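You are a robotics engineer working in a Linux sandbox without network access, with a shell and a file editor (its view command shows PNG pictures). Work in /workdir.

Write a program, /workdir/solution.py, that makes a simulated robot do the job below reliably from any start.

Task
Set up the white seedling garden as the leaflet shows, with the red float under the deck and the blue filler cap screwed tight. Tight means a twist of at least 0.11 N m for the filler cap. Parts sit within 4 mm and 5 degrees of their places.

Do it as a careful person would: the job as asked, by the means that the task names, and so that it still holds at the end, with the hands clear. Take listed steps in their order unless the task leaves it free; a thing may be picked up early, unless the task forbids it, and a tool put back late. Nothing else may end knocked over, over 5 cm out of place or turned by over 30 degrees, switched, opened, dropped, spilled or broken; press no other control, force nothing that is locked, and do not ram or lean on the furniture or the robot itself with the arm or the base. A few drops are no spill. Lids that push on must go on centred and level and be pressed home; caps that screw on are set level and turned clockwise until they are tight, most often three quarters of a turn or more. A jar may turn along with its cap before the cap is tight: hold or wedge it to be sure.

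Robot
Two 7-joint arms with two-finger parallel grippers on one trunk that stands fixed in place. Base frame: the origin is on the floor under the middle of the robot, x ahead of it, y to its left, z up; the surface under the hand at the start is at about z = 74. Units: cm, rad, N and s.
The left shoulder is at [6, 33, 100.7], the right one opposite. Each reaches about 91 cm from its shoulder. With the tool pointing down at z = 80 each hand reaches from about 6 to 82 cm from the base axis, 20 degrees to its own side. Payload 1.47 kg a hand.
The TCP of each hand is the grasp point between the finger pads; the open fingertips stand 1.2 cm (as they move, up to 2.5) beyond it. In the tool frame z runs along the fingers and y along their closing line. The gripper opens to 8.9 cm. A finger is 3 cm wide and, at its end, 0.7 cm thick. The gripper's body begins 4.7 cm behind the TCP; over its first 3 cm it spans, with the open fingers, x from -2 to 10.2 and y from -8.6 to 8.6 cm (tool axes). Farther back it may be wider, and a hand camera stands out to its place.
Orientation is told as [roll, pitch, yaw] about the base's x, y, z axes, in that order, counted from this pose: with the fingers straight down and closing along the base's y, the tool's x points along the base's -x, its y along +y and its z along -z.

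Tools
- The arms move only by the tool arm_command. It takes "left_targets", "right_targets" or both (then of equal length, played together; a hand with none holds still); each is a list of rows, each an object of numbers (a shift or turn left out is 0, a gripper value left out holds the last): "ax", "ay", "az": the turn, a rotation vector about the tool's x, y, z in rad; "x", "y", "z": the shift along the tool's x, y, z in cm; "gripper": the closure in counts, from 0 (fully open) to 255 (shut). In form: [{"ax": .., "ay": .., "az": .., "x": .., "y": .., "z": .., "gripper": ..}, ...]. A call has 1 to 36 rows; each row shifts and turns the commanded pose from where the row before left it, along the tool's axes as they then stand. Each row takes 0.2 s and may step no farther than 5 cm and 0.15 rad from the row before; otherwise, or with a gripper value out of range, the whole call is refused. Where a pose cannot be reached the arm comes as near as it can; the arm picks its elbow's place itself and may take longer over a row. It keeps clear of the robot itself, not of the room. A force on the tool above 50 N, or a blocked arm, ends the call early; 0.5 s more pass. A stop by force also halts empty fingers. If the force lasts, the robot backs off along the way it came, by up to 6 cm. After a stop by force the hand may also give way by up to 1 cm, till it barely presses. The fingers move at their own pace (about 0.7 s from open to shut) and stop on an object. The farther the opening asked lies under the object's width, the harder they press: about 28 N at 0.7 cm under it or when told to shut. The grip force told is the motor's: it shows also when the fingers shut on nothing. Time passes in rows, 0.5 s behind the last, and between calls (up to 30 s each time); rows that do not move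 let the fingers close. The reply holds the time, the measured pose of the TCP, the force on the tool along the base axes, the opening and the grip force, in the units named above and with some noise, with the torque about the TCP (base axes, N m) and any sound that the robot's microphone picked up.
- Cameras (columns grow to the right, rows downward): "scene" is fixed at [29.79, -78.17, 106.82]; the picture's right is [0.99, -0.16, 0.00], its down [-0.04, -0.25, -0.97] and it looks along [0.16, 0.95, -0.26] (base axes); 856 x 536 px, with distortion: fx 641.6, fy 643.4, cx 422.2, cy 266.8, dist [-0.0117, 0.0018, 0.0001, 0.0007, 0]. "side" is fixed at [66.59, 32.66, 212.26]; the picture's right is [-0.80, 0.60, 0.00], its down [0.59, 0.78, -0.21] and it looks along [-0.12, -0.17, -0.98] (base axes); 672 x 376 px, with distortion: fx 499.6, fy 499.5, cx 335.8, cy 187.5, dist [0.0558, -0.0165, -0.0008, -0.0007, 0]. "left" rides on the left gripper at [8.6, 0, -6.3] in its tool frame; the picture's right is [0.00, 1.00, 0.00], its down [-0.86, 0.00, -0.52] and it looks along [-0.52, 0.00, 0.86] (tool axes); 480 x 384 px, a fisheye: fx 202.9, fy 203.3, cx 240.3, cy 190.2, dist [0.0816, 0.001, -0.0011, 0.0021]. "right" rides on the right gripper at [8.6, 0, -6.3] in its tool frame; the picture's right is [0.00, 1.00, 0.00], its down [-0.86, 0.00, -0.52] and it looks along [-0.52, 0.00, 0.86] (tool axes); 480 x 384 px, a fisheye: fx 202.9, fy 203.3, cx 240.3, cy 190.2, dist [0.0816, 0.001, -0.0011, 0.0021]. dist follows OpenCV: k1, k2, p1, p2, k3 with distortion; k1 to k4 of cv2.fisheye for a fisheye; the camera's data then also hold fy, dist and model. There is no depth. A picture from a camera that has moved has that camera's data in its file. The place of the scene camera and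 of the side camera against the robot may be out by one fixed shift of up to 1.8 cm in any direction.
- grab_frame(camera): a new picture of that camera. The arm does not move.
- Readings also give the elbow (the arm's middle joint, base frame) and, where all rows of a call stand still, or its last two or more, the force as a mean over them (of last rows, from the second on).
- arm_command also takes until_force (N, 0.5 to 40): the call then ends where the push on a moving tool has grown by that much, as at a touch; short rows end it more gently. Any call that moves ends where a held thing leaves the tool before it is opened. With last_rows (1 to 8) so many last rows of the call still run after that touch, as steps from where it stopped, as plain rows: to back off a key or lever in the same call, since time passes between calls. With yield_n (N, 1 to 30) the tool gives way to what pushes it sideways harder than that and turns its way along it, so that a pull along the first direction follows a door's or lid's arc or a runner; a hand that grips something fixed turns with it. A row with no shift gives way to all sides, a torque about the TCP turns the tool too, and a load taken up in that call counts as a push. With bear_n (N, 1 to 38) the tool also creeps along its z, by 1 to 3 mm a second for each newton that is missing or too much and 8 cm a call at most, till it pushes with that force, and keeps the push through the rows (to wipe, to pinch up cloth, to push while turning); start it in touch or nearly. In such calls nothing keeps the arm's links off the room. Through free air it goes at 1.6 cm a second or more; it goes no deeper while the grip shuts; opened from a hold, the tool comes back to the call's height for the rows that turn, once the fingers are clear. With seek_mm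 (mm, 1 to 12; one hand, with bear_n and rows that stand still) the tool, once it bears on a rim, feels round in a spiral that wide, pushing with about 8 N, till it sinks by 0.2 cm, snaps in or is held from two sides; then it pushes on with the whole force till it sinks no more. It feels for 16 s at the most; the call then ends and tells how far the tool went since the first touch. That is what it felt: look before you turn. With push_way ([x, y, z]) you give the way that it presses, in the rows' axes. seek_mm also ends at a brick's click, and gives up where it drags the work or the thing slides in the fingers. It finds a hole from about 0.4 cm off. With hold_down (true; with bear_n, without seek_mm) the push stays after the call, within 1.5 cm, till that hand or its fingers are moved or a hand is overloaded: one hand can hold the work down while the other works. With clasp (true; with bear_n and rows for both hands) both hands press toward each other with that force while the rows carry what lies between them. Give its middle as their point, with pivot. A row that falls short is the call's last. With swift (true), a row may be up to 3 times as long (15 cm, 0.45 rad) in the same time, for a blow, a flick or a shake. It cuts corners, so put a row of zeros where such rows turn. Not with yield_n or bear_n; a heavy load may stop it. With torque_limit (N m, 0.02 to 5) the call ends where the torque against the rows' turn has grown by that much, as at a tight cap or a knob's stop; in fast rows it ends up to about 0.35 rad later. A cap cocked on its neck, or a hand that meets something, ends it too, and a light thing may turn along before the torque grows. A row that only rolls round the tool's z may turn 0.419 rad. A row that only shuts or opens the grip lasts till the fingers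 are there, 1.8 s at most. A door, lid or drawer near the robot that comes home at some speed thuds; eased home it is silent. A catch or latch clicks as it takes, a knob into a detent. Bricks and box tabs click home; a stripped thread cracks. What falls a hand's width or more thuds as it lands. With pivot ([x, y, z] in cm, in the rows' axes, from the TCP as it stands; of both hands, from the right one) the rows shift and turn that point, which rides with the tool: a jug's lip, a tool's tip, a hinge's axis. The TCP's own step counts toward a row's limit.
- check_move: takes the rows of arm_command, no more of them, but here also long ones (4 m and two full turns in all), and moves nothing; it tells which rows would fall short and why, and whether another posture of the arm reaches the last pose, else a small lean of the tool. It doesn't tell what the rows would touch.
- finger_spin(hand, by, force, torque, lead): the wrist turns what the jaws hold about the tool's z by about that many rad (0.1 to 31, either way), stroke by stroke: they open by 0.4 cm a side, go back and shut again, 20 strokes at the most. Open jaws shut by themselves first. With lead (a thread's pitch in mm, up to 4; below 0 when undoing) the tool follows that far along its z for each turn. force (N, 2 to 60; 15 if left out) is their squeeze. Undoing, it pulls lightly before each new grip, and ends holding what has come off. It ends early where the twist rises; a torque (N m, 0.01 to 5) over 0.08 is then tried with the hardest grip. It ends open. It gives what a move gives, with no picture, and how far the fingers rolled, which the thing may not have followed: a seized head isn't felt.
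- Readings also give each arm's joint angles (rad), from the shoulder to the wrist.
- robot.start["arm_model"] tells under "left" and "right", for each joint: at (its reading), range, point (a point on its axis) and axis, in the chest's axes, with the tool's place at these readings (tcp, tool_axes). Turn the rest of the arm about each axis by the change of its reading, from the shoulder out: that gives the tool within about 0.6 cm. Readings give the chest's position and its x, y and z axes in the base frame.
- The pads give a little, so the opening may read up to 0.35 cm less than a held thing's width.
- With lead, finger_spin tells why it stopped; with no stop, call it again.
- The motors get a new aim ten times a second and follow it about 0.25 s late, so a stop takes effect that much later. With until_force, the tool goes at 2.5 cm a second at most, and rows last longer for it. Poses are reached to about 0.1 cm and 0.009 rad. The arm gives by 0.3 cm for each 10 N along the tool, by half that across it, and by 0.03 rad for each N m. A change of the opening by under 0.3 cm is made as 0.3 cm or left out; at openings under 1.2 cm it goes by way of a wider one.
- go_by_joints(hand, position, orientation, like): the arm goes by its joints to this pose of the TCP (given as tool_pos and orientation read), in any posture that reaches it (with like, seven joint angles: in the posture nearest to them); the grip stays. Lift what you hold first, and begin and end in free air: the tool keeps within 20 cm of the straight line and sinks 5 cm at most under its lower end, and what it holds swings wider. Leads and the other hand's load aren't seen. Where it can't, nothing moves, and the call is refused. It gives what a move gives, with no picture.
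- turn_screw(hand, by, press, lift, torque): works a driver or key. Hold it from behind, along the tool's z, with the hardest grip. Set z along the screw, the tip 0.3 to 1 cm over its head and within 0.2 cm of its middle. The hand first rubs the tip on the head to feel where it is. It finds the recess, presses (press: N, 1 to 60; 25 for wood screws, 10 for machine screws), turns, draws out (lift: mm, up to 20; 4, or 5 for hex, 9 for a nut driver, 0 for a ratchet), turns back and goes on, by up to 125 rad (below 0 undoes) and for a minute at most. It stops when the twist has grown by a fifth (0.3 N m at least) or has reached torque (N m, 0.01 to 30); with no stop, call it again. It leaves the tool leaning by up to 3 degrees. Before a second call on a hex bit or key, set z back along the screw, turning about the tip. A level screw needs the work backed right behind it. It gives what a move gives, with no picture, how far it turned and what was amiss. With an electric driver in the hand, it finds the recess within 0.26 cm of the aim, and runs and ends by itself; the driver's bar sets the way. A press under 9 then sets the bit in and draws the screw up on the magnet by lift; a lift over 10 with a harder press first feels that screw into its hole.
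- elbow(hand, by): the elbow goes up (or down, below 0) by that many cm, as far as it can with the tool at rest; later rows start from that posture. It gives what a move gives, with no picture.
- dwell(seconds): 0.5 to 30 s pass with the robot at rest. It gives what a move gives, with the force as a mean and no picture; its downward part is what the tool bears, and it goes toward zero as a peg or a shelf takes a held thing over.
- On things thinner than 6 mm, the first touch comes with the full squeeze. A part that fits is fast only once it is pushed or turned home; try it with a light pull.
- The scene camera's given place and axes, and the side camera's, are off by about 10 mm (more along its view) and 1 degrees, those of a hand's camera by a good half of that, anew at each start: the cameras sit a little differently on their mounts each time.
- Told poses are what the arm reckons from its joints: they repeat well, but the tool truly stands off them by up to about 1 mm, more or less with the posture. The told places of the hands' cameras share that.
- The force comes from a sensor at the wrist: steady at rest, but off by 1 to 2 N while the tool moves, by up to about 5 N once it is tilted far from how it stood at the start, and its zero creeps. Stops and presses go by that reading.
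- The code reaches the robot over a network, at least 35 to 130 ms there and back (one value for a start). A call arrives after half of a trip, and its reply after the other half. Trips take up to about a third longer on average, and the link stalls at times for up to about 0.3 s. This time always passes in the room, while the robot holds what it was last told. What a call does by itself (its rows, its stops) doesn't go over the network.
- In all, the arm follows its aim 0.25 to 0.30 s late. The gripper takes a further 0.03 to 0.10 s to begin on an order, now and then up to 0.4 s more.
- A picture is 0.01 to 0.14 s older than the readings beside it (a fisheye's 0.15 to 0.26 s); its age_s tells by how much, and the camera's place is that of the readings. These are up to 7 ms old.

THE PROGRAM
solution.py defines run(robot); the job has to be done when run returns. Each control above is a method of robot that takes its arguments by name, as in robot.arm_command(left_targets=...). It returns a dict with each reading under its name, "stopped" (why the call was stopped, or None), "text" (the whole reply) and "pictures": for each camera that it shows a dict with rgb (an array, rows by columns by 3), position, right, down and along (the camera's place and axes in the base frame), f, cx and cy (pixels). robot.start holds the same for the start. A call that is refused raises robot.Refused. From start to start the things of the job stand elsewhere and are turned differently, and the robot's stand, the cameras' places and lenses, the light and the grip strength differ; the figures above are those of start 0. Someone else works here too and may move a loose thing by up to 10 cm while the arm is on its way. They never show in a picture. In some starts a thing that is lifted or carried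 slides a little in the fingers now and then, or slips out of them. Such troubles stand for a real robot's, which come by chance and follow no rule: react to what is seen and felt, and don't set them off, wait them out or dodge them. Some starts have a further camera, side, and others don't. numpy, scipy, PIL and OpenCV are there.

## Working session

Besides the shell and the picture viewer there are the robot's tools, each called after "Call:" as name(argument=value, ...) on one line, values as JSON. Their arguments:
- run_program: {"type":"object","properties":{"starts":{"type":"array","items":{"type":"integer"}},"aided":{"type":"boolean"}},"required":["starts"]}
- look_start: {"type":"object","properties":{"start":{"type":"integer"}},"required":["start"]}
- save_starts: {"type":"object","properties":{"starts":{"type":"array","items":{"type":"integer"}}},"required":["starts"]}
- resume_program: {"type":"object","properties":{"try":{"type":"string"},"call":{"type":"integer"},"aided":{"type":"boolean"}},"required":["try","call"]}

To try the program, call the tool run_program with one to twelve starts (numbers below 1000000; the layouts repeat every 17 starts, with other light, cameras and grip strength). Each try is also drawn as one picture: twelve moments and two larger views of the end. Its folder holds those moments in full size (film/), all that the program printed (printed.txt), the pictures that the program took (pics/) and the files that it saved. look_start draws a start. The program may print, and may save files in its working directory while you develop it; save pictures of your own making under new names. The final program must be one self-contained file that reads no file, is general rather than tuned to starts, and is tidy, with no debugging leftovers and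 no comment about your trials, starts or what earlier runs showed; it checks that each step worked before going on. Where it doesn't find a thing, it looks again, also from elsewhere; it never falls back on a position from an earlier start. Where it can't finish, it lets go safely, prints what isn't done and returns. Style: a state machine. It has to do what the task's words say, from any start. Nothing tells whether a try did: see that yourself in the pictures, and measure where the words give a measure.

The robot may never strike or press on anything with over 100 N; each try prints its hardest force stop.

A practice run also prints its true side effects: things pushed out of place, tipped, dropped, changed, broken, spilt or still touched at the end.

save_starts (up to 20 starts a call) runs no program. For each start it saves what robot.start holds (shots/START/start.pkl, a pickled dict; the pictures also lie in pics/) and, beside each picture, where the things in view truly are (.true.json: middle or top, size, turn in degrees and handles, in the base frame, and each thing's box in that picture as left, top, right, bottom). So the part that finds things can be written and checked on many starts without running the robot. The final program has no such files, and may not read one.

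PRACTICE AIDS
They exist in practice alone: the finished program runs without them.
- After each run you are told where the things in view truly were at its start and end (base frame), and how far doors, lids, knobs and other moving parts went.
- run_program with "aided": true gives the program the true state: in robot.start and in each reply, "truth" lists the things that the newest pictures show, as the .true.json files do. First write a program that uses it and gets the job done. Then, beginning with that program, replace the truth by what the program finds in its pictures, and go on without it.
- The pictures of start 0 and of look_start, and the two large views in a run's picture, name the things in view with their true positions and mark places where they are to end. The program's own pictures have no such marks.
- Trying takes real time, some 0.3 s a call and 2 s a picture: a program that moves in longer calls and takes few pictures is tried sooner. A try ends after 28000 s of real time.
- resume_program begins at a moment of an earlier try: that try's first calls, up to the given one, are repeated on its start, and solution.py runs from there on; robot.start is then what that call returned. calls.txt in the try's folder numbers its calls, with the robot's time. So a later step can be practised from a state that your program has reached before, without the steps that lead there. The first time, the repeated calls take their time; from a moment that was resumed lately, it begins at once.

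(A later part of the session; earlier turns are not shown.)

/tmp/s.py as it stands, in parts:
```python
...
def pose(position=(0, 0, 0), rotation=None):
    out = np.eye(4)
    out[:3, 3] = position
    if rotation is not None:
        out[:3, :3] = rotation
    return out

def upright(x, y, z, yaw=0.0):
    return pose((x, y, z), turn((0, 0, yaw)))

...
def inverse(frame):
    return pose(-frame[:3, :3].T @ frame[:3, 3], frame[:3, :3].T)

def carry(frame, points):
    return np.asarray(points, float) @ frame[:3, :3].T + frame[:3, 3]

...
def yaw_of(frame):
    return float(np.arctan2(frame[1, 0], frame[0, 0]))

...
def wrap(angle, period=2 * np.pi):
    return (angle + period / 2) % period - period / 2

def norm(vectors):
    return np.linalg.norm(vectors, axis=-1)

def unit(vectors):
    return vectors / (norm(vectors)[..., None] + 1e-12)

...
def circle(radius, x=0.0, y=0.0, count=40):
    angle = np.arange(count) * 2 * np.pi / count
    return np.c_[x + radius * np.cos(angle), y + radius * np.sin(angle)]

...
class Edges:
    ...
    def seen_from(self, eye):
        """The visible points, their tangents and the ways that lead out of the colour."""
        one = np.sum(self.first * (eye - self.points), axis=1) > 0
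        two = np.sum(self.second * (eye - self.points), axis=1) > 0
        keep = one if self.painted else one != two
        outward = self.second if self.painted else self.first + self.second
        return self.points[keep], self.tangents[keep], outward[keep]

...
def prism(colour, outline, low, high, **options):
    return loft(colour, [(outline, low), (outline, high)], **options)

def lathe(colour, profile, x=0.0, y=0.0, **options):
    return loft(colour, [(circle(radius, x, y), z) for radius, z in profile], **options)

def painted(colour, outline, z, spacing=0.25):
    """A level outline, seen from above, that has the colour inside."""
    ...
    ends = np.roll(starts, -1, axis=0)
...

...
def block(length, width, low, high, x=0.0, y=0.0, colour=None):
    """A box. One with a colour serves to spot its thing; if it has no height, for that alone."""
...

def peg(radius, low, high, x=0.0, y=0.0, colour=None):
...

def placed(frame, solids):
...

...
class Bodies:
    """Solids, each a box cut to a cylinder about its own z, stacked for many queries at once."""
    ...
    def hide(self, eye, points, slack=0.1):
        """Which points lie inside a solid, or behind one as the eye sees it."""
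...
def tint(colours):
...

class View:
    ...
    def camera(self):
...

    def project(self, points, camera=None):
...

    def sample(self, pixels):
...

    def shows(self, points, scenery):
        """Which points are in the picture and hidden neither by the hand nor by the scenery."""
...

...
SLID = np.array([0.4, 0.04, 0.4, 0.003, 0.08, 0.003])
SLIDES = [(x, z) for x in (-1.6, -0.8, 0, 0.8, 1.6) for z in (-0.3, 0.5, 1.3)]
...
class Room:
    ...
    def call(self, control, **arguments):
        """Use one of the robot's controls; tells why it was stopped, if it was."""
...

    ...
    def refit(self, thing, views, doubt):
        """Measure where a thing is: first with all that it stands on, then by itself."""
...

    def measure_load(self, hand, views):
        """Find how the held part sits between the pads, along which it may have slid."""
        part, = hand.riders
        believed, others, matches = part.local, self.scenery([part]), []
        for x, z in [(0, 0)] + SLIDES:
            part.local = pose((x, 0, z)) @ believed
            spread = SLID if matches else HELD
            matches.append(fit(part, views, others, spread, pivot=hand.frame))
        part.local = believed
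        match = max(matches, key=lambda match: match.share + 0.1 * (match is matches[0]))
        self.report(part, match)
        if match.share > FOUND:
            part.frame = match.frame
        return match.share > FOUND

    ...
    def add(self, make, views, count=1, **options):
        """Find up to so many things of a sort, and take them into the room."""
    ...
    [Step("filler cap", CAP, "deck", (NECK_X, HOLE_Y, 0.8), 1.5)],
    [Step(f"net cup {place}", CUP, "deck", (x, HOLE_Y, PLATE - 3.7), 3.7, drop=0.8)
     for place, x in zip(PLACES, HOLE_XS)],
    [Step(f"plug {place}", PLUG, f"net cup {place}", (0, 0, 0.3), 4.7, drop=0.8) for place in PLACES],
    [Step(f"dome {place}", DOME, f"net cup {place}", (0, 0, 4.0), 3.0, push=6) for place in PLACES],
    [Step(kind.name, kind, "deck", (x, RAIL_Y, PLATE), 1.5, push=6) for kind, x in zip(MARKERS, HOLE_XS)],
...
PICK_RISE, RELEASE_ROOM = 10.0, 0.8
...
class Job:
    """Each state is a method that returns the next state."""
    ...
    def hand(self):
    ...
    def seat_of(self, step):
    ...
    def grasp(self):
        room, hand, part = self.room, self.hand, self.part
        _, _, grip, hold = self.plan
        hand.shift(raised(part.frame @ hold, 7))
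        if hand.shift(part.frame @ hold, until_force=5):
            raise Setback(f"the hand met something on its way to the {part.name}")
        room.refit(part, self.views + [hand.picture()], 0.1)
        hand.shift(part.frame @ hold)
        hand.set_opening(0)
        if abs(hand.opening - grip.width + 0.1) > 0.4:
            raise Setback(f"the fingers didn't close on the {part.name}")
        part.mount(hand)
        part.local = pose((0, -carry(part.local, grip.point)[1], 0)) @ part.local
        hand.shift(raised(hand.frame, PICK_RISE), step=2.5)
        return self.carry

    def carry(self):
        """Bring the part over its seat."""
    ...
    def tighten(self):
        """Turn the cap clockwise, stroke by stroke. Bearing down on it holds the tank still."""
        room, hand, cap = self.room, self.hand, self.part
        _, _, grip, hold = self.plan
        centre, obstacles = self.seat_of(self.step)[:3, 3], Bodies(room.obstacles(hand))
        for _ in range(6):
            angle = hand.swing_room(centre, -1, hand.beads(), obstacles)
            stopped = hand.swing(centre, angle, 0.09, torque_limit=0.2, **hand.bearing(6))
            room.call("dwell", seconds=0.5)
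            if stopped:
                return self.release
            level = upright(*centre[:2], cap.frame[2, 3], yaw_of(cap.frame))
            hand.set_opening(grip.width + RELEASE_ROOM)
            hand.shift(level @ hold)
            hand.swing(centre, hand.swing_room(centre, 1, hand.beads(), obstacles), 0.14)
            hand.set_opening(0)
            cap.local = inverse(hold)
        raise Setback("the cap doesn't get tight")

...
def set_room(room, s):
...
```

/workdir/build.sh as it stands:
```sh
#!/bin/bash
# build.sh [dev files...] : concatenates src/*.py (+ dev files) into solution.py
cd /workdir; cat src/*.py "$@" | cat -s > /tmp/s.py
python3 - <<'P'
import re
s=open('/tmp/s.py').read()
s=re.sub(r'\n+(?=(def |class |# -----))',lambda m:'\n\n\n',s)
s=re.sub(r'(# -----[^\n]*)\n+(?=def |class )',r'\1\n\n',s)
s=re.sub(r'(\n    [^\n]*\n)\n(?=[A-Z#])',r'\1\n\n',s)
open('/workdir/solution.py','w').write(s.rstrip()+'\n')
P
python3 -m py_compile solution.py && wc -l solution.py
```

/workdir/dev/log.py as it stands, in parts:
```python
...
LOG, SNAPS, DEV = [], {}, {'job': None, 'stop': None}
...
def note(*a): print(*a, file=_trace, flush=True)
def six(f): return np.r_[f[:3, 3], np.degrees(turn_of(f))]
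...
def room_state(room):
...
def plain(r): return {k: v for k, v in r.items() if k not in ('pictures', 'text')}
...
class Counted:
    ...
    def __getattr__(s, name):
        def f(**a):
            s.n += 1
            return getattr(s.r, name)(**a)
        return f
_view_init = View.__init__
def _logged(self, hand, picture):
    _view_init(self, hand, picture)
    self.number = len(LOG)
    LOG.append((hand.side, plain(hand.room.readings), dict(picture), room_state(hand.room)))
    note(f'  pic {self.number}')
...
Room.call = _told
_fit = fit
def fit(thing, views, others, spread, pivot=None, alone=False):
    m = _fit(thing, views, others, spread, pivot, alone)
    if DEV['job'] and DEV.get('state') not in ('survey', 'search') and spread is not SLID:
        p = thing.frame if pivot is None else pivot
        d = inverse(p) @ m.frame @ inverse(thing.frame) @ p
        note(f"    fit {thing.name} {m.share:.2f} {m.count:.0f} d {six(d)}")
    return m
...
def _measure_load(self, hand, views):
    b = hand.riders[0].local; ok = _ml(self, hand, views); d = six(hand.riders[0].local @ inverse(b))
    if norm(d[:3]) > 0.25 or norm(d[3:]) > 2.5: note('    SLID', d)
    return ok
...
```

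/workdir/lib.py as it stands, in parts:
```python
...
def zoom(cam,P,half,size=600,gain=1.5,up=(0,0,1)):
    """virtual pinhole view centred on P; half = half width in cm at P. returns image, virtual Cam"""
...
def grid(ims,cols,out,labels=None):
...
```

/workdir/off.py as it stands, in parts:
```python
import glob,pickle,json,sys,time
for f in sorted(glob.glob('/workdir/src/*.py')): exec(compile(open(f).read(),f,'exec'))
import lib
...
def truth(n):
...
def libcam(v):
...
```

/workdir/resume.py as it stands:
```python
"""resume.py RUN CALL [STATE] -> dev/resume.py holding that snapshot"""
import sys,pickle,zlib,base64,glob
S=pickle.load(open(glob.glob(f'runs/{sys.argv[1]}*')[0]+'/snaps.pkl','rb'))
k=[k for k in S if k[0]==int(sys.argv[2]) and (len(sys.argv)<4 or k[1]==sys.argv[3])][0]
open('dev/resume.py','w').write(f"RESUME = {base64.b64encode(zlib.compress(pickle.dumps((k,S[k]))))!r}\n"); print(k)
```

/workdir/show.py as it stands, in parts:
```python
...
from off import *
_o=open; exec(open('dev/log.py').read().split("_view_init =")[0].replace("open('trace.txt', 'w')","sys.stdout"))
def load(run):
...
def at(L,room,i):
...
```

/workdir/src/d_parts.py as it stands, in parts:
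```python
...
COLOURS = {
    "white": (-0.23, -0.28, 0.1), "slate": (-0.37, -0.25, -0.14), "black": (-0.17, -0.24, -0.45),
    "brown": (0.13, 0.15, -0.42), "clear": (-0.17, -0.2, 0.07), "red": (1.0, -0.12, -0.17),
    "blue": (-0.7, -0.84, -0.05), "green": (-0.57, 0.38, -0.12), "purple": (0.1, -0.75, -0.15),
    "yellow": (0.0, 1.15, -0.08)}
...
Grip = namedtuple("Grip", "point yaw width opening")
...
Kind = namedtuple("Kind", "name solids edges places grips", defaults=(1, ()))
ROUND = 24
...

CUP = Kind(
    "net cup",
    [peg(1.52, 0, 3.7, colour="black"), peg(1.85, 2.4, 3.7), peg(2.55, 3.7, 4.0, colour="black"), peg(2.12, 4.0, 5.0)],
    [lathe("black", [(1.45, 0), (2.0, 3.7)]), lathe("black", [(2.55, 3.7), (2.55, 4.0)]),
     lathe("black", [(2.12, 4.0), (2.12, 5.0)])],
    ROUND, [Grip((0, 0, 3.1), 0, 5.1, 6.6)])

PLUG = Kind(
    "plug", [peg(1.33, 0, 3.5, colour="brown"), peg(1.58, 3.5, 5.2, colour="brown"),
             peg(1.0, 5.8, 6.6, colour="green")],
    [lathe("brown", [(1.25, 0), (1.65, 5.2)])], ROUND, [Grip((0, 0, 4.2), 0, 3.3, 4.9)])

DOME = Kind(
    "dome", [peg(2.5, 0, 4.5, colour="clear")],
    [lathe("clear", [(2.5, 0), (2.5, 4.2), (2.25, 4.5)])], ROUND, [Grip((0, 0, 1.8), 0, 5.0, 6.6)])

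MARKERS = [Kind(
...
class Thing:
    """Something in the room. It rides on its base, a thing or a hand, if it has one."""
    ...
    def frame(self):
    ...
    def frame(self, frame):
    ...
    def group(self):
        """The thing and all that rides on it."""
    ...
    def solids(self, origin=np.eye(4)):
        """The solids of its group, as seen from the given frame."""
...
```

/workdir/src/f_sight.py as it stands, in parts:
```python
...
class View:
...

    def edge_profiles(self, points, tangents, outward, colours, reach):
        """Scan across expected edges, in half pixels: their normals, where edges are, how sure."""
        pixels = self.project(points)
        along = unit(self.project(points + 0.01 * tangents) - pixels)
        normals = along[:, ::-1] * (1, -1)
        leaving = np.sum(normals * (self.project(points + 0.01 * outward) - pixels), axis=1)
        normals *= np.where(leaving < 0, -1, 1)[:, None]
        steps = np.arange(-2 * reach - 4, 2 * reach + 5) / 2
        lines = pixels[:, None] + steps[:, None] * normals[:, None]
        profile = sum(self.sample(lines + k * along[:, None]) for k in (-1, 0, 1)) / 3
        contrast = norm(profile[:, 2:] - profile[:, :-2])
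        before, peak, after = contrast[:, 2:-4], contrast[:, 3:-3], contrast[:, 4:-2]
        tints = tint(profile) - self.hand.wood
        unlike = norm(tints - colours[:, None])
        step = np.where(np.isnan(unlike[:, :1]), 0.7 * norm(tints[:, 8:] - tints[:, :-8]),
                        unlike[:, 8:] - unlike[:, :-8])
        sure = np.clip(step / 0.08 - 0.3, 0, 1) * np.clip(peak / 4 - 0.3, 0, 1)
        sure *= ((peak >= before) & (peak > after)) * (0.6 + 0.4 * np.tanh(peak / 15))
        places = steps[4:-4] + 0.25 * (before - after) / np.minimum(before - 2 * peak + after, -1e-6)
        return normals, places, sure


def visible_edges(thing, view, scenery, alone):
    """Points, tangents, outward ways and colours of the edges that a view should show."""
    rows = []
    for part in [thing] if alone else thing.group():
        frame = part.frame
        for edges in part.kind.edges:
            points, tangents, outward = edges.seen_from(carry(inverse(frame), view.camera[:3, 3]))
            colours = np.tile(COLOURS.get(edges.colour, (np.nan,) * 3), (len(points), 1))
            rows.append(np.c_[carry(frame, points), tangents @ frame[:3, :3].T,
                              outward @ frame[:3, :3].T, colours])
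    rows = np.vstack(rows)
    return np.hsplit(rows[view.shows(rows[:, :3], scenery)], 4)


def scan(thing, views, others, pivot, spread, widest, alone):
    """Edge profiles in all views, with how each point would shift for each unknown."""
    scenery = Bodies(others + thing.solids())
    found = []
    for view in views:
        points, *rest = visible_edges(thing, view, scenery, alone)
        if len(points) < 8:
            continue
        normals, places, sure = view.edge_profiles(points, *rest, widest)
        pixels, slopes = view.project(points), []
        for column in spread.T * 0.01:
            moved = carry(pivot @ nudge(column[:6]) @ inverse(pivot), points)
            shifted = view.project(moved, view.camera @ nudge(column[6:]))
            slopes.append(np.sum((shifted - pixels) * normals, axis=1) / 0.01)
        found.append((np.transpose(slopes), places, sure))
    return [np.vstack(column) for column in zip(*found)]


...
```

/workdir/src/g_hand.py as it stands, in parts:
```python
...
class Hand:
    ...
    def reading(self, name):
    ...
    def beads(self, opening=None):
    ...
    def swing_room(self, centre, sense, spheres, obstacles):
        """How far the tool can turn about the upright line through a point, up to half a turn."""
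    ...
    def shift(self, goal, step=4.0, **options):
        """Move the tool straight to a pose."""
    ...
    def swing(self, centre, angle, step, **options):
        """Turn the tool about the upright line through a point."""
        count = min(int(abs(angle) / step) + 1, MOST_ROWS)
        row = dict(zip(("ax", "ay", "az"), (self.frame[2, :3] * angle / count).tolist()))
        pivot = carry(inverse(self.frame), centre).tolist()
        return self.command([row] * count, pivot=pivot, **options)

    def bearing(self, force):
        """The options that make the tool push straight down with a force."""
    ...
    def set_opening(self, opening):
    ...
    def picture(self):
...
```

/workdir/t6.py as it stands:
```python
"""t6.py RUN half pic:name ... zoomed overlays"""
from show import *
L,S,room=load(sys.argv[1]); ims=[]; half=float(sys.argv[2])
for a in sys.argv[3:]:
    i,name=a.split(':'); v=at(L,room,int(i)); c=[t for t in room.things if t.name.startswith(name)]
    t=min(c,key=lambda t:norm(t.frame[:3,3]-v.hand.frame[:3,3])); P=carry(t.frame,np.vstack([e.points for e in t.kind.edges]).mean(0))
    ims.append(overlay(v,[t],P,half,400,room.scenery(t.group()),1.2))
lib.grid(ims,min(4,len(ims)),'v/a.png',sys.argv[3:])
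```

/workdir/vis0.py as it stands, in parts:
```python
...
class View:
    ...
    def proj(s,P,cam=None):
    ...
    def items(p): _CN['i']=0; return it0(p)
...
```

View /workdir/v/a.png

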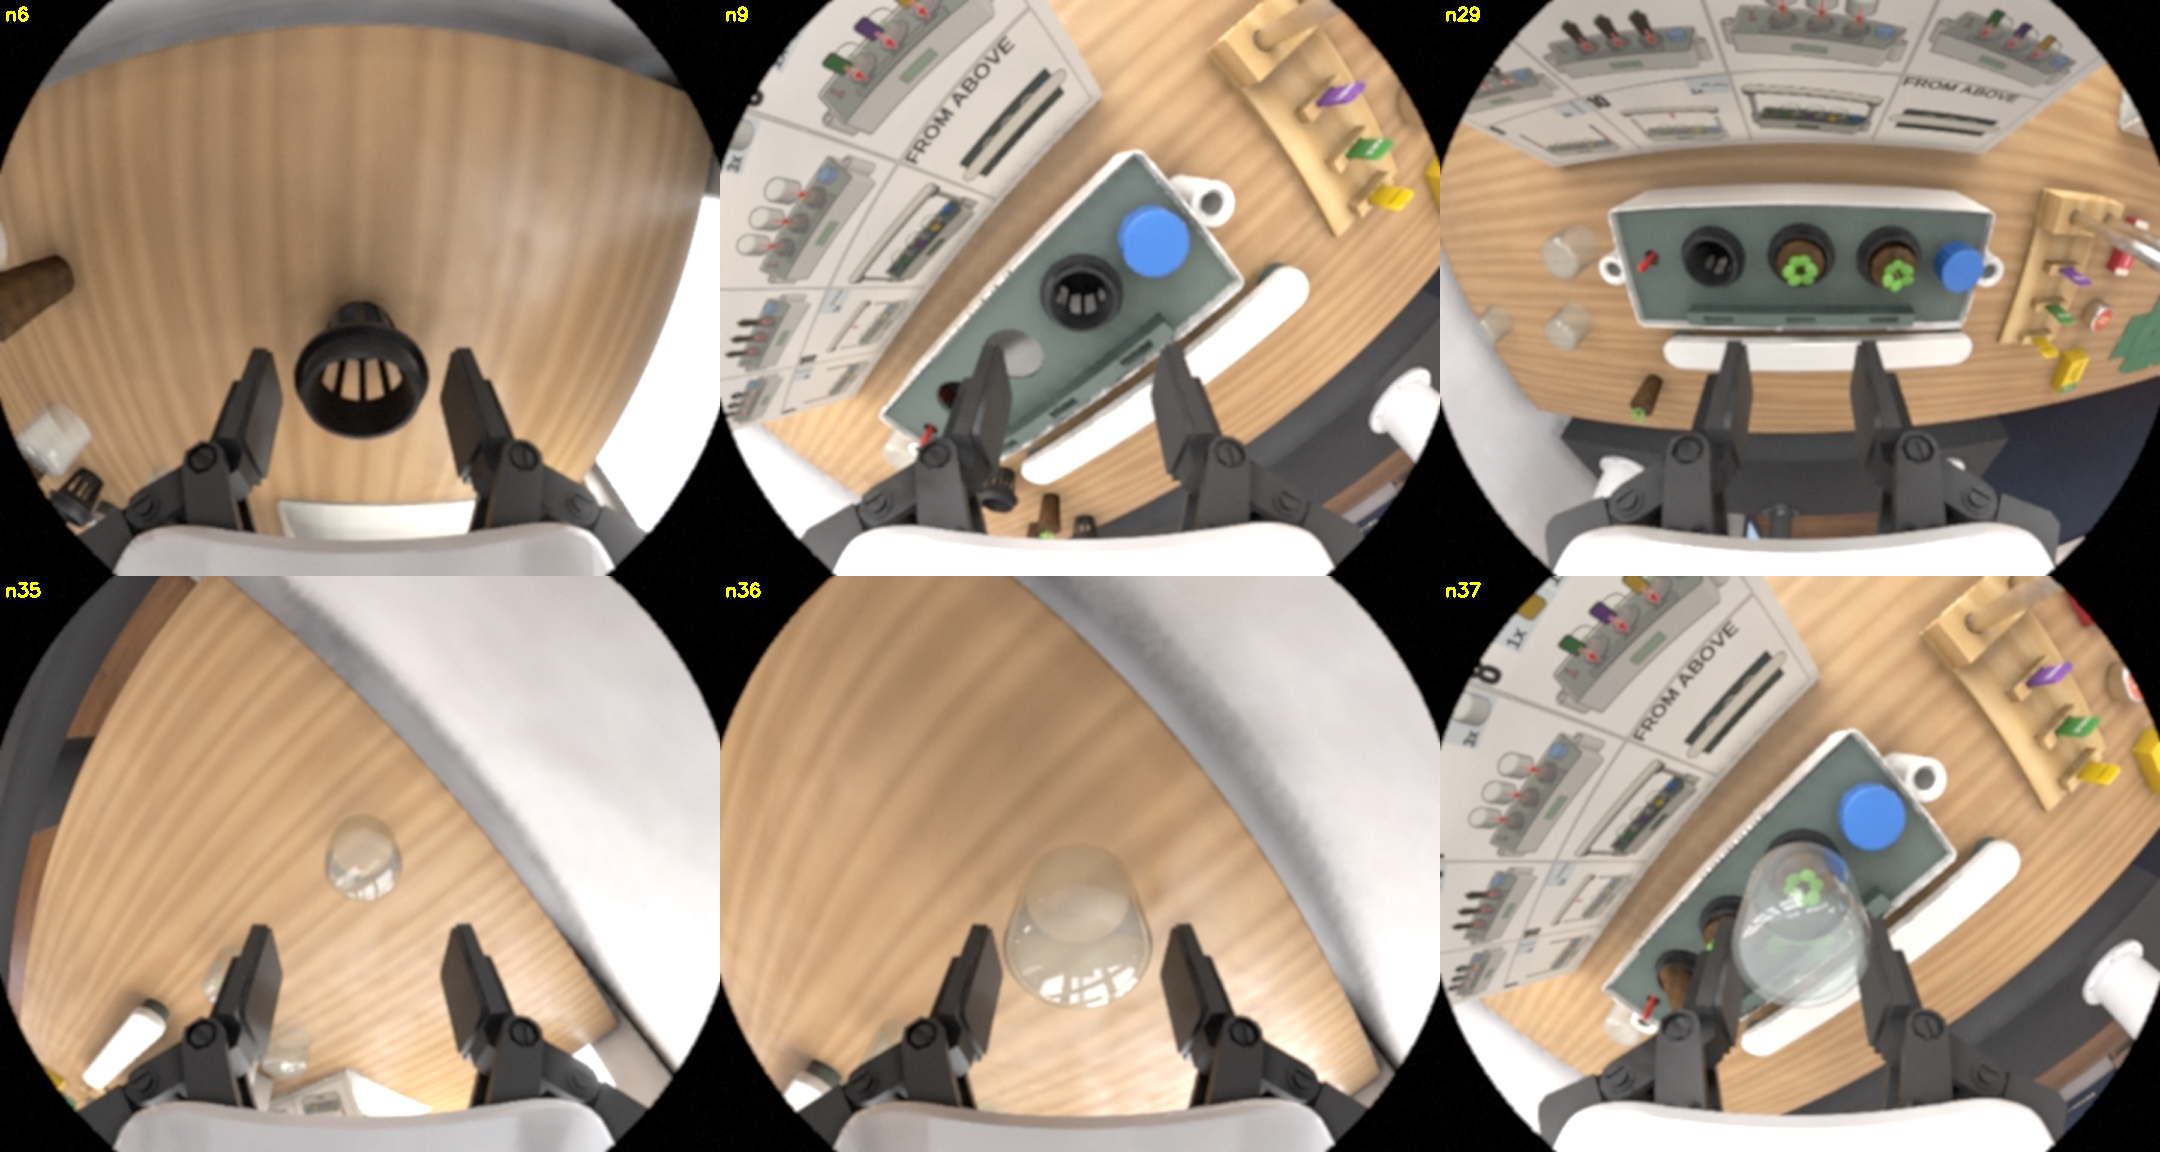

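```bash
cd /workdir
python3 - <<'E'
from off import *
seen=set()
for t in truth(60):
    print({k:v for k,v in t.items() if k in('name','centre','size','top','turn_deg')}) if t['name'] not in seen else None; seen.add(t['name'])
E
grep -n "pic\|APPROACH" runs/015_start60/trace.txt | sed 's/.*pic /p/; s/.*APPROACH t=[0-9]* /\n/' | tr '\n' ' ' | cut -c1-1200; python3 t6.py 015 4.5 6:net 11:net 13:net 9:net 31:plug 32:plug 36:dome 35:dome
```

```text
{'name': 'garden tank', 'centre': [56.8, -7.6, 77.5], 'size': [35.3, 11.0, 7.0]}
{'name': 'level float', 'centre': [30.8, -29.3, 78.1], 'size': [2.5, 2.5, 8.2]}
{'name': 'garden deck', 'centre': [34.5, -10.0, 75.1], 'size': [29.3, 10.3, 2.2]}
{'name': 'net cup', 'centre': [28.7, 16.0, 76.5], 'size': [5.2, 5.2, 5.0]}
{'name': 'seedling plug', 'centre': [32.5, 23.6, 76.6], 'size': [3.3, 3.3, 5.2]}
{'name': 'clear dome', 'centre': [48.0, 22.5, 76.3], 'size': [5.2, 5.2, 4.6]}
{'name': 'kale marker', 'centre': [49.0, -37.8, 77.5], 'size': [2.4, 0.3, 4.6]}
{'name': 'basil marker', 'centre': [54.0, -37.8, 77.5], 'size': [2.4, 0.3, 4.6]}
{'name': 'chard marker', 'centre': [44.0, -37.7, 77.5], 'size': [2.4, 0.3, 4.6]}
{'name': 'lamp post', 'centre': [60.6, -35.1, 83.5], 'size': [1.4, 1.4, 17.0]}
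 filler cap [ 35.43 -40.76] right cost 0.7 tilt 0.00 p0 p1 p2 p3 p4  net cup at the cap's end [73.32 33.07] left cost 1.5 tilt 0.15 p5 p6 p7 p8 p9  net cup in the middle [28.76 15.92] left cost 1.3 tilt 0.15 p10 p11 p12 p13 p14  net cup at the float's end [45.51 13.93] left cost 0.7 tilt 0.00 p15 p16 p17 p18 p19  plug at the cap's end [55.47 36.32] left cost 1.0 tilt 0.15 p20 p21 p22 p23 p24  plug in the middle [32.53 23.6 ] left cost 1.1 tilt 0.00 p25 p26 p27 p28 p29  plug at the float's end [37.16 14.08] left cost 0.7 tilt 0.00 p30 p31 p32 p33 p34  dome at the cap's end [47.62 39.19] left cost 0.9 tilt 0.15 p35 p36 p37 
```

View /workdir/v/a.png

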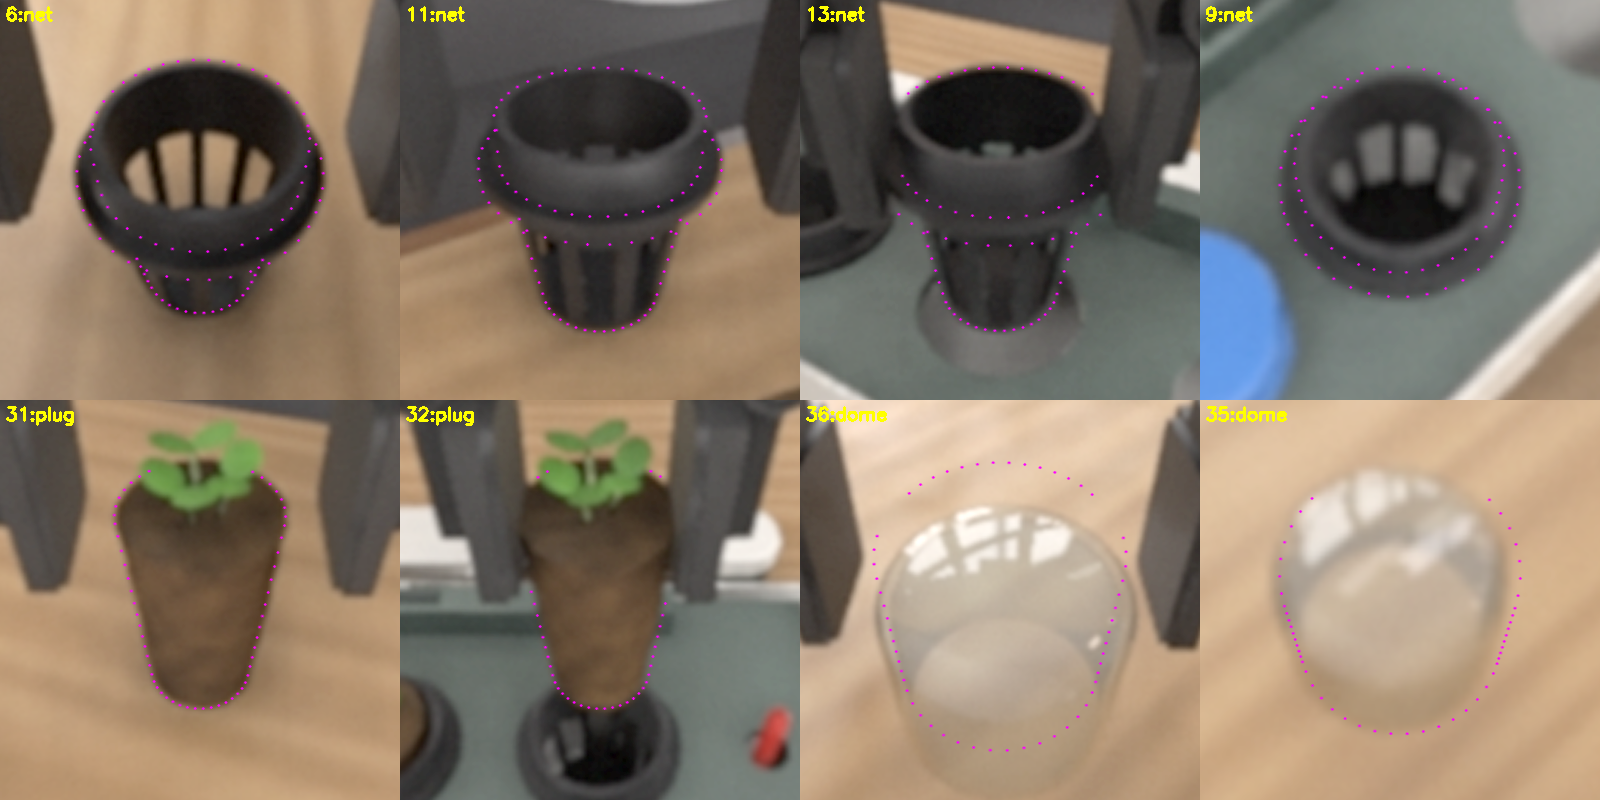

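```bash
cd /workdir; cat > t8.py <<'E'
from show import *
T=[t['centre'] for t in truth(60) if 'dome' in t['name']]; print(T)
L,S,room=load('015'); ims=[]
def mk(prof): return Kind('dome',DOME.solids,[lathe('clear',prof),painted('clear',circle(prof[0][0]),0)],ROUND)
K=mk([(2.55,0),(2.5,3.9),(2.3,4.4),(1.8,4.6)])
for i in (35,36):
    v=at(L,room,i); c=min(T,key=lambda c:norm(c-v.hand.frame[:3,3])); t=Thing(K,pose((c[0],c[1],74)))
    for dots in (0,1):
        im,vc=lib.zoom(libcam(v),np.array(c),4.5,480,1.2); im=im.astype(float); m=np.median(im,(0,1)); im=np.clip((im-m)*3.5+128,0,255).astype(np.uint8)
        if dots:
            for e in K.edges:
                p=carry(t.frame,e.seen_from(carry(inverse(t.frame),v.camera[:3,3]))[0])
                for u in vc.proj(p): cv2.circle(im,(int(u[0]*16),int(u[1]*16)),14,(255,0,255),-1,cv2.LINE_AA,4)
        ims.append(im)
lib.grid(ims,4,'v/a.png',list('abcd'))
E
python3 t8.py
```

```text
[[48.0, 22.5, 76.3], [47.8, 39.3, 76.3], [58.0, 17.2, 76.3]]
```

View /workdir/v/a.png

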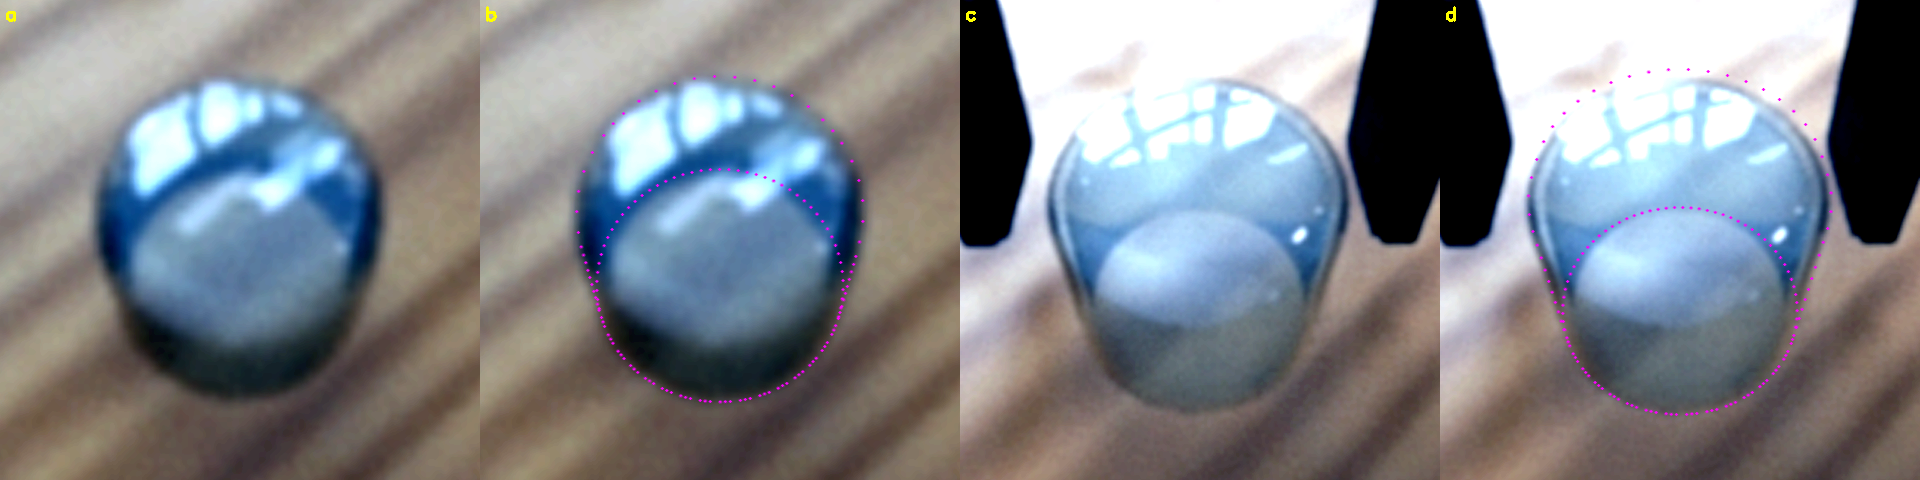

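```bash
cd /workdir; cat > t8.py <<'E'
from show import *
def mk(prof,ri=2.35): return Kind('dome',DOME.solids,[lathe('clear',prof),prism('clear',circle(ri),0,0.05,hole=True)],ROUND)
K=mk([(2.55,0),(2.5,3.7),(2.3,4.2),(1.8,4.5),(1.0,4.6)])
def prof(v,c,out):
    t=Thing(K,pose((c[0],c[1],74))); eye=v.camera[:3,3]
    for k,e in enumerate(K.edges):
        p,tg,ow=e.seen_from(carry(inverse(t.frame),eye)); q=carry(t.frame,p); ok=v.shows(q,None)
        if ok.mean()<.9: return
        px=v.project(q); al=unit(v.project(q+.01*tg)-px); n=al[:,::-1]*(1,-1); n*=np.sign(np.sum(n*(v.project(q+.01*ow)-px),1))[:,None]
        s=np.arange(-8,9)/2; P=v.sample(px[:,None]+s[:,None]*n[:,None]); T=tint(P)-v.hand.wood
        near=(p[:,:2]@unit((eye-c)[:2]))/2.5
        for name,m in ((('bottom',(p[:,2]<.1)&(near>.4)),('side',(p[:,2]>.5)&(p[:,2]<3.5)),('top',p[:,2]>3.8)) if k==0 else (('inner',near<-.4),)):
            if m.sum()>1:
                d=(T[m,4]-T[m,12]).mean(0); g=norm(P[m,2:]-P[m,:-2]).mean(0)
                out.setdefault(name,[]).append(np.r_[d,g.max(),s[1:-1][g.argmax()]])
L,S,room=load('015'); T=[np.array(t['centre']) for t in truth(60) if 'dome' in t['name']]
for i in (35,36):
    v=at(L,room,i); o={}; prof(v,T[1],o); print(i,{k:np.round(x[0],3).tolist() for k,x in o.items()})
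L,S,room=load('008'); o={}
for i in range(18):
    v=at(L,room,i); set_room(room,L[-1][3])
    for c in T:
        if norm(v.camera[:3,3]-c)<50: prof(v,c,o)
for k,x in o.items(): print(k,len(x),np.round(np.mean(x,0),3).tolist(),np.round(np.std(x,0),3).tolist())
E
python3 t8.py; sed -n 1,40p t1.py
```

```text
35 {'bottom': [-0.01, 0.014, -0.038, 9.196, -0.5], 'side': [-0.031, -0.043, -0.053, 14.932, 0.5], 'top': [-0.103, -0.133, 0.041, 16.02, -0.5], 'inner': [-0.033, -0.04, -0.044, 12.893, 0.0]}
36 {'bottom': [-0.009, 0.012, -0.018, 4.323, 0.0], 'side': [-0.011, -0.005, -0.046, 11.96, 0.5], 'top': [-0.06, -0.062, 0.008, 15.438, -0.5], 'inner': [-0.013, -0.011, -0.023, 6.818, -0.5]}
bottom 13 [-0.048, -0.057, -0.007, 8.543, -0.115] [0.038, 0.059, 0.034, 2.709, 1.003]
side 13 [-0.09, -0.115, 0.0, 13.469, -1.038] [0.037, 0.057, 0.035, 2.632, 1.117]
top 13 [-0.121, -0.154, 0.037, 12.702, -0.885] [0.016, 0.027, 0.02, 4.075, 0.56]
inner 13 [-0.035, -0.036, -0.006, 9.506, -0.385] [0.01, 0.019, 0.019, 3.95, 1.711]
from off import *
def prep(n,run='007'):
    room,V=replay(glob.glob(f'runs/*_start{n}')[0])
    deck=Thing(DECK); deck.frame=spot(deck,V,[],STANDING,((20,80),(-40,40)))[0][0]
    room.orient(deck,V[2:3],with_mount(1)); room.things.append(deck)
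    room.calibrate(room.right,deck,V,1); room.calibrate(room.left,deck,V,.1); room.find_table([v for v in V if v.hand is room.left])
    return room,V
if __name__=='__main__':
  for n in map(int,sys.argv[1:]):
    room,V=prep(n); T=truth(n); t0=time.time(); o=f'{n} {room.top.ravel()}'
    M=[]; room.report=lambda t,m:M.append(m)
    for name,make,cnt in [('',lambda:Thing(BAR),1),('garden tank',lambda:Thing(TANK),1),('kale marker',loaded_rack,1),('',leaflet,2),('level float',lambda:Thing(FLOAT),1),('',lambda:Thing(CAP),1),('net cup',lambda:Thing(CUP),3),('seedling plug',lambda:Thing(PLUG),3),('clear dome',lambda:Thing(DOME),3)]:
        M.clear(); A=room.add(make,V,cnt); tr=[x['centre'][:2] for x in T if x['name']==name]; o+=' '+make().name[:4]
        for t,m in zip(A,M):
            if t.kind is TANK: room.orient(t,V,np.array([.3,.3,0,0,0,.02])); o+=f" {np.degrees(yaw_of(t.frame)):.0f}"
            e=min([norm(m.frame[:2,3]-np.array(c)) for c in tr]+[99])
            if e>.5 or m.share<.55: o+=f" {m.share:.2f}"+(f"[{e:.2f}]" if e<2 else f"{xyy(m.frame)[:2+(t.kind.places<ROUND)].round(0).astype(int).tolist()}".replace(' ',''))
        if len(A)<cnt: o+=' MISSING'
    print(o,round(time.time()-t0))
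```

```bash
cd /workdir; python3 - <<'E'
import re
def sub(f,a,b,n=1):
    s=open(f).read(); assert a in s,(f,a); open(f,'w').write(s.replace(a,b,n))
sub('src/f_sight.py','''    def edge_profiles(self, points, tangents, outward, colours, reach):''','''    def edge_profiles(self, points, tangents, outward, looks, reach):''')
sub('src/f_sight.py','''        unlike = norm(tints - colours[:, None])
        step = np.where(np.isnan(unlike[:, :1]), 0.7 * norm(tints[:, 8:] - tints[:, :-8]),
                        unlike[:, 8:] - unlike[:, :-8])
''','''        unlike = norm(tints - looks[:, None, :3])
        step = looks[:, 3:4] * (unlike[:, 8:] - unlike[:, :-8])
        step += looks[:, 4:] * norm(tints[:, 8:] - tints[:, :-8])
''')
s=open('src/f_sight.py').read()
a=s.index('def visible_edges'); b=s.index('def scan(')
s=s[:a]+'''def edge_look(colour):
    """An edge's inner colour, how much a step to that colour counts and how much any step does."""
    if colour is None:
        return 0, 0, 0, 0, 0.7
    return *COLOURS[colour], 1, 2.0 * (colour == "clear")


def opaque(solids):
    return Bodies([solid for solid in solids if solid.colour != "clear"] + [block(1, 1, 0, 1)])


def visible_edges(thing, view, scenery, alone):
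    """Points, tangents, outward ways and looks of the edges that a view should show."""
    rows = []
    for part in [thing] if alone else thing.group():
        frame = part.frame
        eye = carry(inverse(frame), view.camera[:3, 3])
        for edges in part.kind.edges:
            points, tangents, outward = edges.seen_from(eye)
            row = np.c_[carry(frame, points), tangents @ frame[:3, :3].T, outward @ frame[:3, :3].T,
                        np.tile(edge_look(edges.colour), (len(points), 1))]
            if part.kind.places == ROUND:
                beyond = 2 * (points + 0.3 * unit(outward)) - eye
                row = row[~opaque(part.kind.solids).hide(eye, beyond)]
            rows.append(row)
    rows = np.vstack(rows)
    return np.hsplit(rows[view.shows(rows[:, :3], scenery)], (3, 6, 9))


'''+s[b:]
s=s.replace("scenery = Bodies(others + thing.solids())","scenery = opaque(others + thing.solids())")
open('src/f_sight.py','w').write(s)
sub('src/d_parts.py','''    "dome", [peg(2.5, 0, 4.5, colour="clear")],
    [lathe("clear", [(2.5, 0), (2.5, 4.2), (2.25, 4.5)])], ROUND, [Grip((0, 0, 1.8), 0, 5.0, 6.6)])''',
'''    "dome", [peg(2.5, 0, 4.5, colour="clear")],
    [lathe("clear", [(2.55, 0), (2.5, 3.7), (2.3, 4.2), (1.8, 4.5), (1.0, 4.6)]),
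     prism("clear", circle(2.35), 0, 0.05, hole=True)], ROUND, [Grip((0, 0, 1.8), 0, 5.0, 6.6)])''')
E
cat > shapefit.py <<'E'
"""optimise a kind's profile on logged views"""
from show import *
from scipy.optimize import minimize
def score(kind,cases,detail=False):
    tot=[]
    for v,frame,others in cases:
        t=Thing(kind,frame); p,*r=visible_edges(t,v,opaque(others+t.solids()),True)
        if len(p)<5: continue
        n,pl,su=v.edge_profiles(p,*r,4); tot.append((su*np.exp(-.5*(pl/.8)**2)).max(1).mean())
    return np.round(tot,2) if detail else np.mean(tot)
class Frozen(View):
    camera=None
def freeze(v):
    c=v.camera; v.__class__=Frozen; v.camera=c; return v
def optimise(mk,x0,cases,groups,step=.1):
    """groups: index of the free xy offset for each case"""
    x0=np.array(x0,float); n=len(x0); G=max(groups)+1
    def f(x,detail=False):
        return -score(mk(x[:n]),[(v,pose((*x[n+2*g:n+2*g+2],0))@fr,o) for (v,fr,o),g in zip(cases,groups)],detail)+(0 if detail else .15*np.sum((x[:n]-x0)**2)+.2*np.sum(x[n:]**2))
    x=np.r_[x0,np.zeros(2*G)]; print('before',-f(x,True)); best=f(x)
    for s in (step,step,step/2,step/2,step/4):
        for k in list(range(n,len(x)))+list(range(n)):
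            for d in (s,-s):
                while True:
                    y=x.copy(); y[k]+=d; e=f(y)
                    if e<best: x,best=y,e
                    else: break
    print('after',-f(x,True),x[:n],x[n:]); return x
def near(room,v,name):
    return min((t for t in room.things if t.name.startswith(name)),key=lambda t:norm(t.frame[:3,3]-v.hand.frame[:3,3]))
E
cat > t8.py <<'E'
from shapefit import *
L,S,room=load('015')
def cases(name,tn,pairs):
    T=[np.array(t['centre']) for t in truth(60) if tn in t['name']]; C=[];G=[]
    for g,ids in enumerate(pairs):
        for i in ids:
            v=freeze(at(L,room,i)); c=min(T,key=lambda c:norm(c-v.hand.frame[:3,3])); C.append((v,pose((c[0],c[1],74)),[])); G.append(g)
    return C,G
optimise(lambda x:DOME._replace(edges=[lathe('clear',[(x[0],0),(x[1],x[2]),(x[3],x[4]),(x[5],x[6])]),prism('clear',circle(x[7]),0,.05,hole=True)]),[2.55,2.5,3.6,2.3,4.1,1.7,4.45,2.35],*cases('dome','dome',[(35,36)]))
optimise(lambda x:CUP._replace(edges=[lathe('black',[(x[0],0),(x[1],x[2])]),lathe('black',[(x[3],x[2]),(x[3],x[4])]),lathe('black',[(x[5],x[4]),(x[6],x[7])])]),[1.45,2.0,3.7,2.55,4.0,2.12,2.12,5.0],*cases('net','cup',[(5,6),(10,11),(15,16)]))
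optimise(lambda x:PLUG._replace(edges=[lathe('brown',[(x[0],0),(x[1],x[2]),(x[3],x[4])])]),[1.25,1.63,5.0,1.6,5.2],*cases('plug','plug',[(20,21),(25,26),(30,31)]))
E
python3 t8.py
```

```text
before [0.52 0.32]
after [0.61 0.41] [2.5  2.5  3.75 2.1  4.1  1.7  4.6  2.45] [-0.03  0.08]
before [0.62 0.5  0.42 0.16 0.5  0.4 ]
after [0.77 0.77 0.74 0.58 0.77 0.75] [1.55 2.05 3.8  2.55 4.12 2.22 2.12 4.98] [ 0.08 -0.05  0.13 -0.05  0.1   0.  ]
before [0.68 0.73 0.63 0.51 0.54 0.56]
after [0.78 0.92 0.79 0.89 0.76 0.86] [1.25 1.65 5.05 1.62 5.2 ] [ 0.05 -0.05  0.1   0.    0.15  0.  ]
```

```bash
cd /workdir; cat > ed.py <<'E'
def sub(f,a,b,n=1):
    f=f if '/' in f else [p for p in __import__('glob').glob('/workdir/src/*.py') if p.split('/')[-1].startswith(f)][0]
    s=open(f).read(); assert a in s,(f,a); open(f,'w').write(s.replace(a,b,n))
def between(f,a,b,new):
    f=f if '/' in f else [p for p in __import__('glob').glob('/workdir/src/*.py') if p.split('/')[-1].startswith(f)][0]
    s=open(f).read(); i=s.index(a); j=s.index(b,i+1) if b else len(s); open(f,'w').write(s[:i]+new+s[j:])
E
python3 - <<'E'
from ed import *
between('d','CUP = Kind(','PLUG = Kind(','''CUP = Kind(
    "net cup",
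    [peg(1.6, 0, 3.75, colour="black"), peg(1.9, 2.4, 3.75), peg(2.55, 3.75, 4.1, colour="black"),
     peg(2.15, 4.1, 5.0)],
    [lathe("black", [(1.55, 0), (2.05, 3.75)]), lathe("black", [(2.55, 3.75), (2.55, 4.1)]),
     lathe("black", [(2.22, 4.1), (2.12, 5.0)])],
    ROUND, [Grip((0, 0, 3.1), 0, 5.0, 6.6)])

''')
sub('d','[(1.25, 0), (1.65, 5.2)]','[(1.25, 0), (1.65, 5.15)]')
sub('d','[(2.55, 0), (2.5, 3.7), (2.3, 4.2), (1.8, 4.5), (1.0, 4.6)]','[(2.53, 0), (2.5, 3.7), (2.25, 4.1), (1.7, 4.5), (0.8, 4.6)]')
sub('d','circle(2.35), 0, 0.05','circle(2.4), 0, 0.05')
sub('i','PLATE - 3.7), 3.7','PLATE - 3.75), 3.75')
sub('i','(0, 0, 4.0), 3.0','(0, 0, 4.1), 3.0')
sub('g','''        pivot = carry(inverse(self.frame), centre).tolist()
''','''        pivot = carry(inverse(self.frame), centre).tolist()
        self.aim = upright(*centre, angle) @ pose(-centre) @ self.aim
''')
sub('h','''        for x, z in [(0, 0)] + SLIDES:
''','''        for x, z in [(0, 0)] + SLIDES:
            if matches and matches[0].share > 0.6:
                break
''')
sub('j','level = upright(*centre[:2], cap.frame[2, 3], yaw_of(cap.frame))','level = upright(*centre, yaw_of(cap.frame))')
sub('j','''            hand.set_opening(0)
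            cap.local''','''            hand.shift(upright(*centre, yaw_of(hand.frame @ inverse(hold))) @ hold)
            hand.set_opening(0)
            cap.local''')
sub('j','''            if abs(hand.opening''' if 0 else "if abs(hand.opening - grip.width + 0.1) > 0.4:","if abs(hand.opening - grip.width + 0.15) > 0.45:")
sub('dev/log.py','''            return getattr(s.r, name)(**a)
''','''            r = getattr(s.r, name)(**a)
            if name == 'grab_frame': DEV['truth'] = r.get('truth')
            return r
''')
sub('dev/log.py','''    LOG.append((hand.side, plain(hand.room.readings), dict(picture), room_state(hand.room)))''','''    LOG.append((hand.side, plain(hand.room.readings), dict(picture, truth=DEV.get('truth')), room_state(hand.room)))''')
sub('dev/log.py','''d {six(d)}")''','''d {six(d)}{error(thing, m.frame)}")''')
sub('dev/log.py','''_fit = fit
''','''TRUE = {'tank': ('tank', 3.5), 'deck': ('deck', 1.1), 'float': ('float', 4.1), 'net cup': ('cup', 2.5), 'plug': ('plug', 2.6), 'dome': ('dome', 2.3), 'post': ('post', 8.5), 'marker': ('marker', 2.3)}
def error(thing, frame):
    k = TRUE.get(thing.name if 'marker' not in thing.name else 'marker'); T = DEV.get('truth')
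    if not k or not T: return ''
    T = T['things'] if isinstance(T, dict) else T
    e = [carry(frame, (0, 0, k[1])) - t['centre'] for t in T if k[0] in t['name']]
    return f' e {min(e, key=norm).round(1)}' if e and min(map(norm, e)) < 4 else ''
_fit = fit
''')
sub('dev/log.py',"note('    SLID', d)","note('    SLID', d, error(hand.riders[0], hand.riders[0].frame))")
E
cat > dev/y.py <<'E'
def _exp(job):
    room, hand, cap = job.room, job.hand, job.part
    _, _, grip, hold = job.plan
    centre, obstacles = job.seat_of(job.step)[:3, 3], Bodies(room.obstacles(hand)); total = 0; extra = 0
    DEV['state'] = 'x'
    for _ in range(7):
        left = -hand.swing_room(centre, -1, hand.beads(), obstacles)
        while left > 0.2:
            a = min(left, 0.15 if extra else 1.0); y = yaw_of(hand.frame)
            s = hand.swing(centre, -a, 0.05, torque_limit=0.12 if not extra else 0.5, **hand.bearing(6)); room.call('dwell', seconds=0.5)
            d = -wrap(yaw_of(hand.frame) - y); total += d; left -= a
            note(f'X {total:.2f} z {hand.frame[2,3]:.2f} Tz {hand.reading("torque")[2]} F {hand.reading("wrist_force")} {bool(s)}')
            if s or extra:
                extra += 1
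                room.refit(job.placed['deck'], [hand.picture()], 0.5)
            if extra > 5: return job.release
        level = upright(*centre, yaw_of(cap.frame))
        hand.set_opening(grip.width + RELEASE_ROOM); hand.shift(level @ hold)
        hand.swing(centre, hand.swing_room(centre, 1, hand.beads(), obstacles), 0.14)
        hand.shift(upright(*centre, yaw_of(hand.frame @ inverse(hold))) @ hold)
        hand.set_opening(0); cap.local = inverse(hold); note('X regrip')
Job.tighten = _exp
E
python3 resume.py 012 111 choose; ./build.sh dev/log.py dev/resume.py dev/y.py
```

```text
(111, 'choose')
1586 solution.py
```

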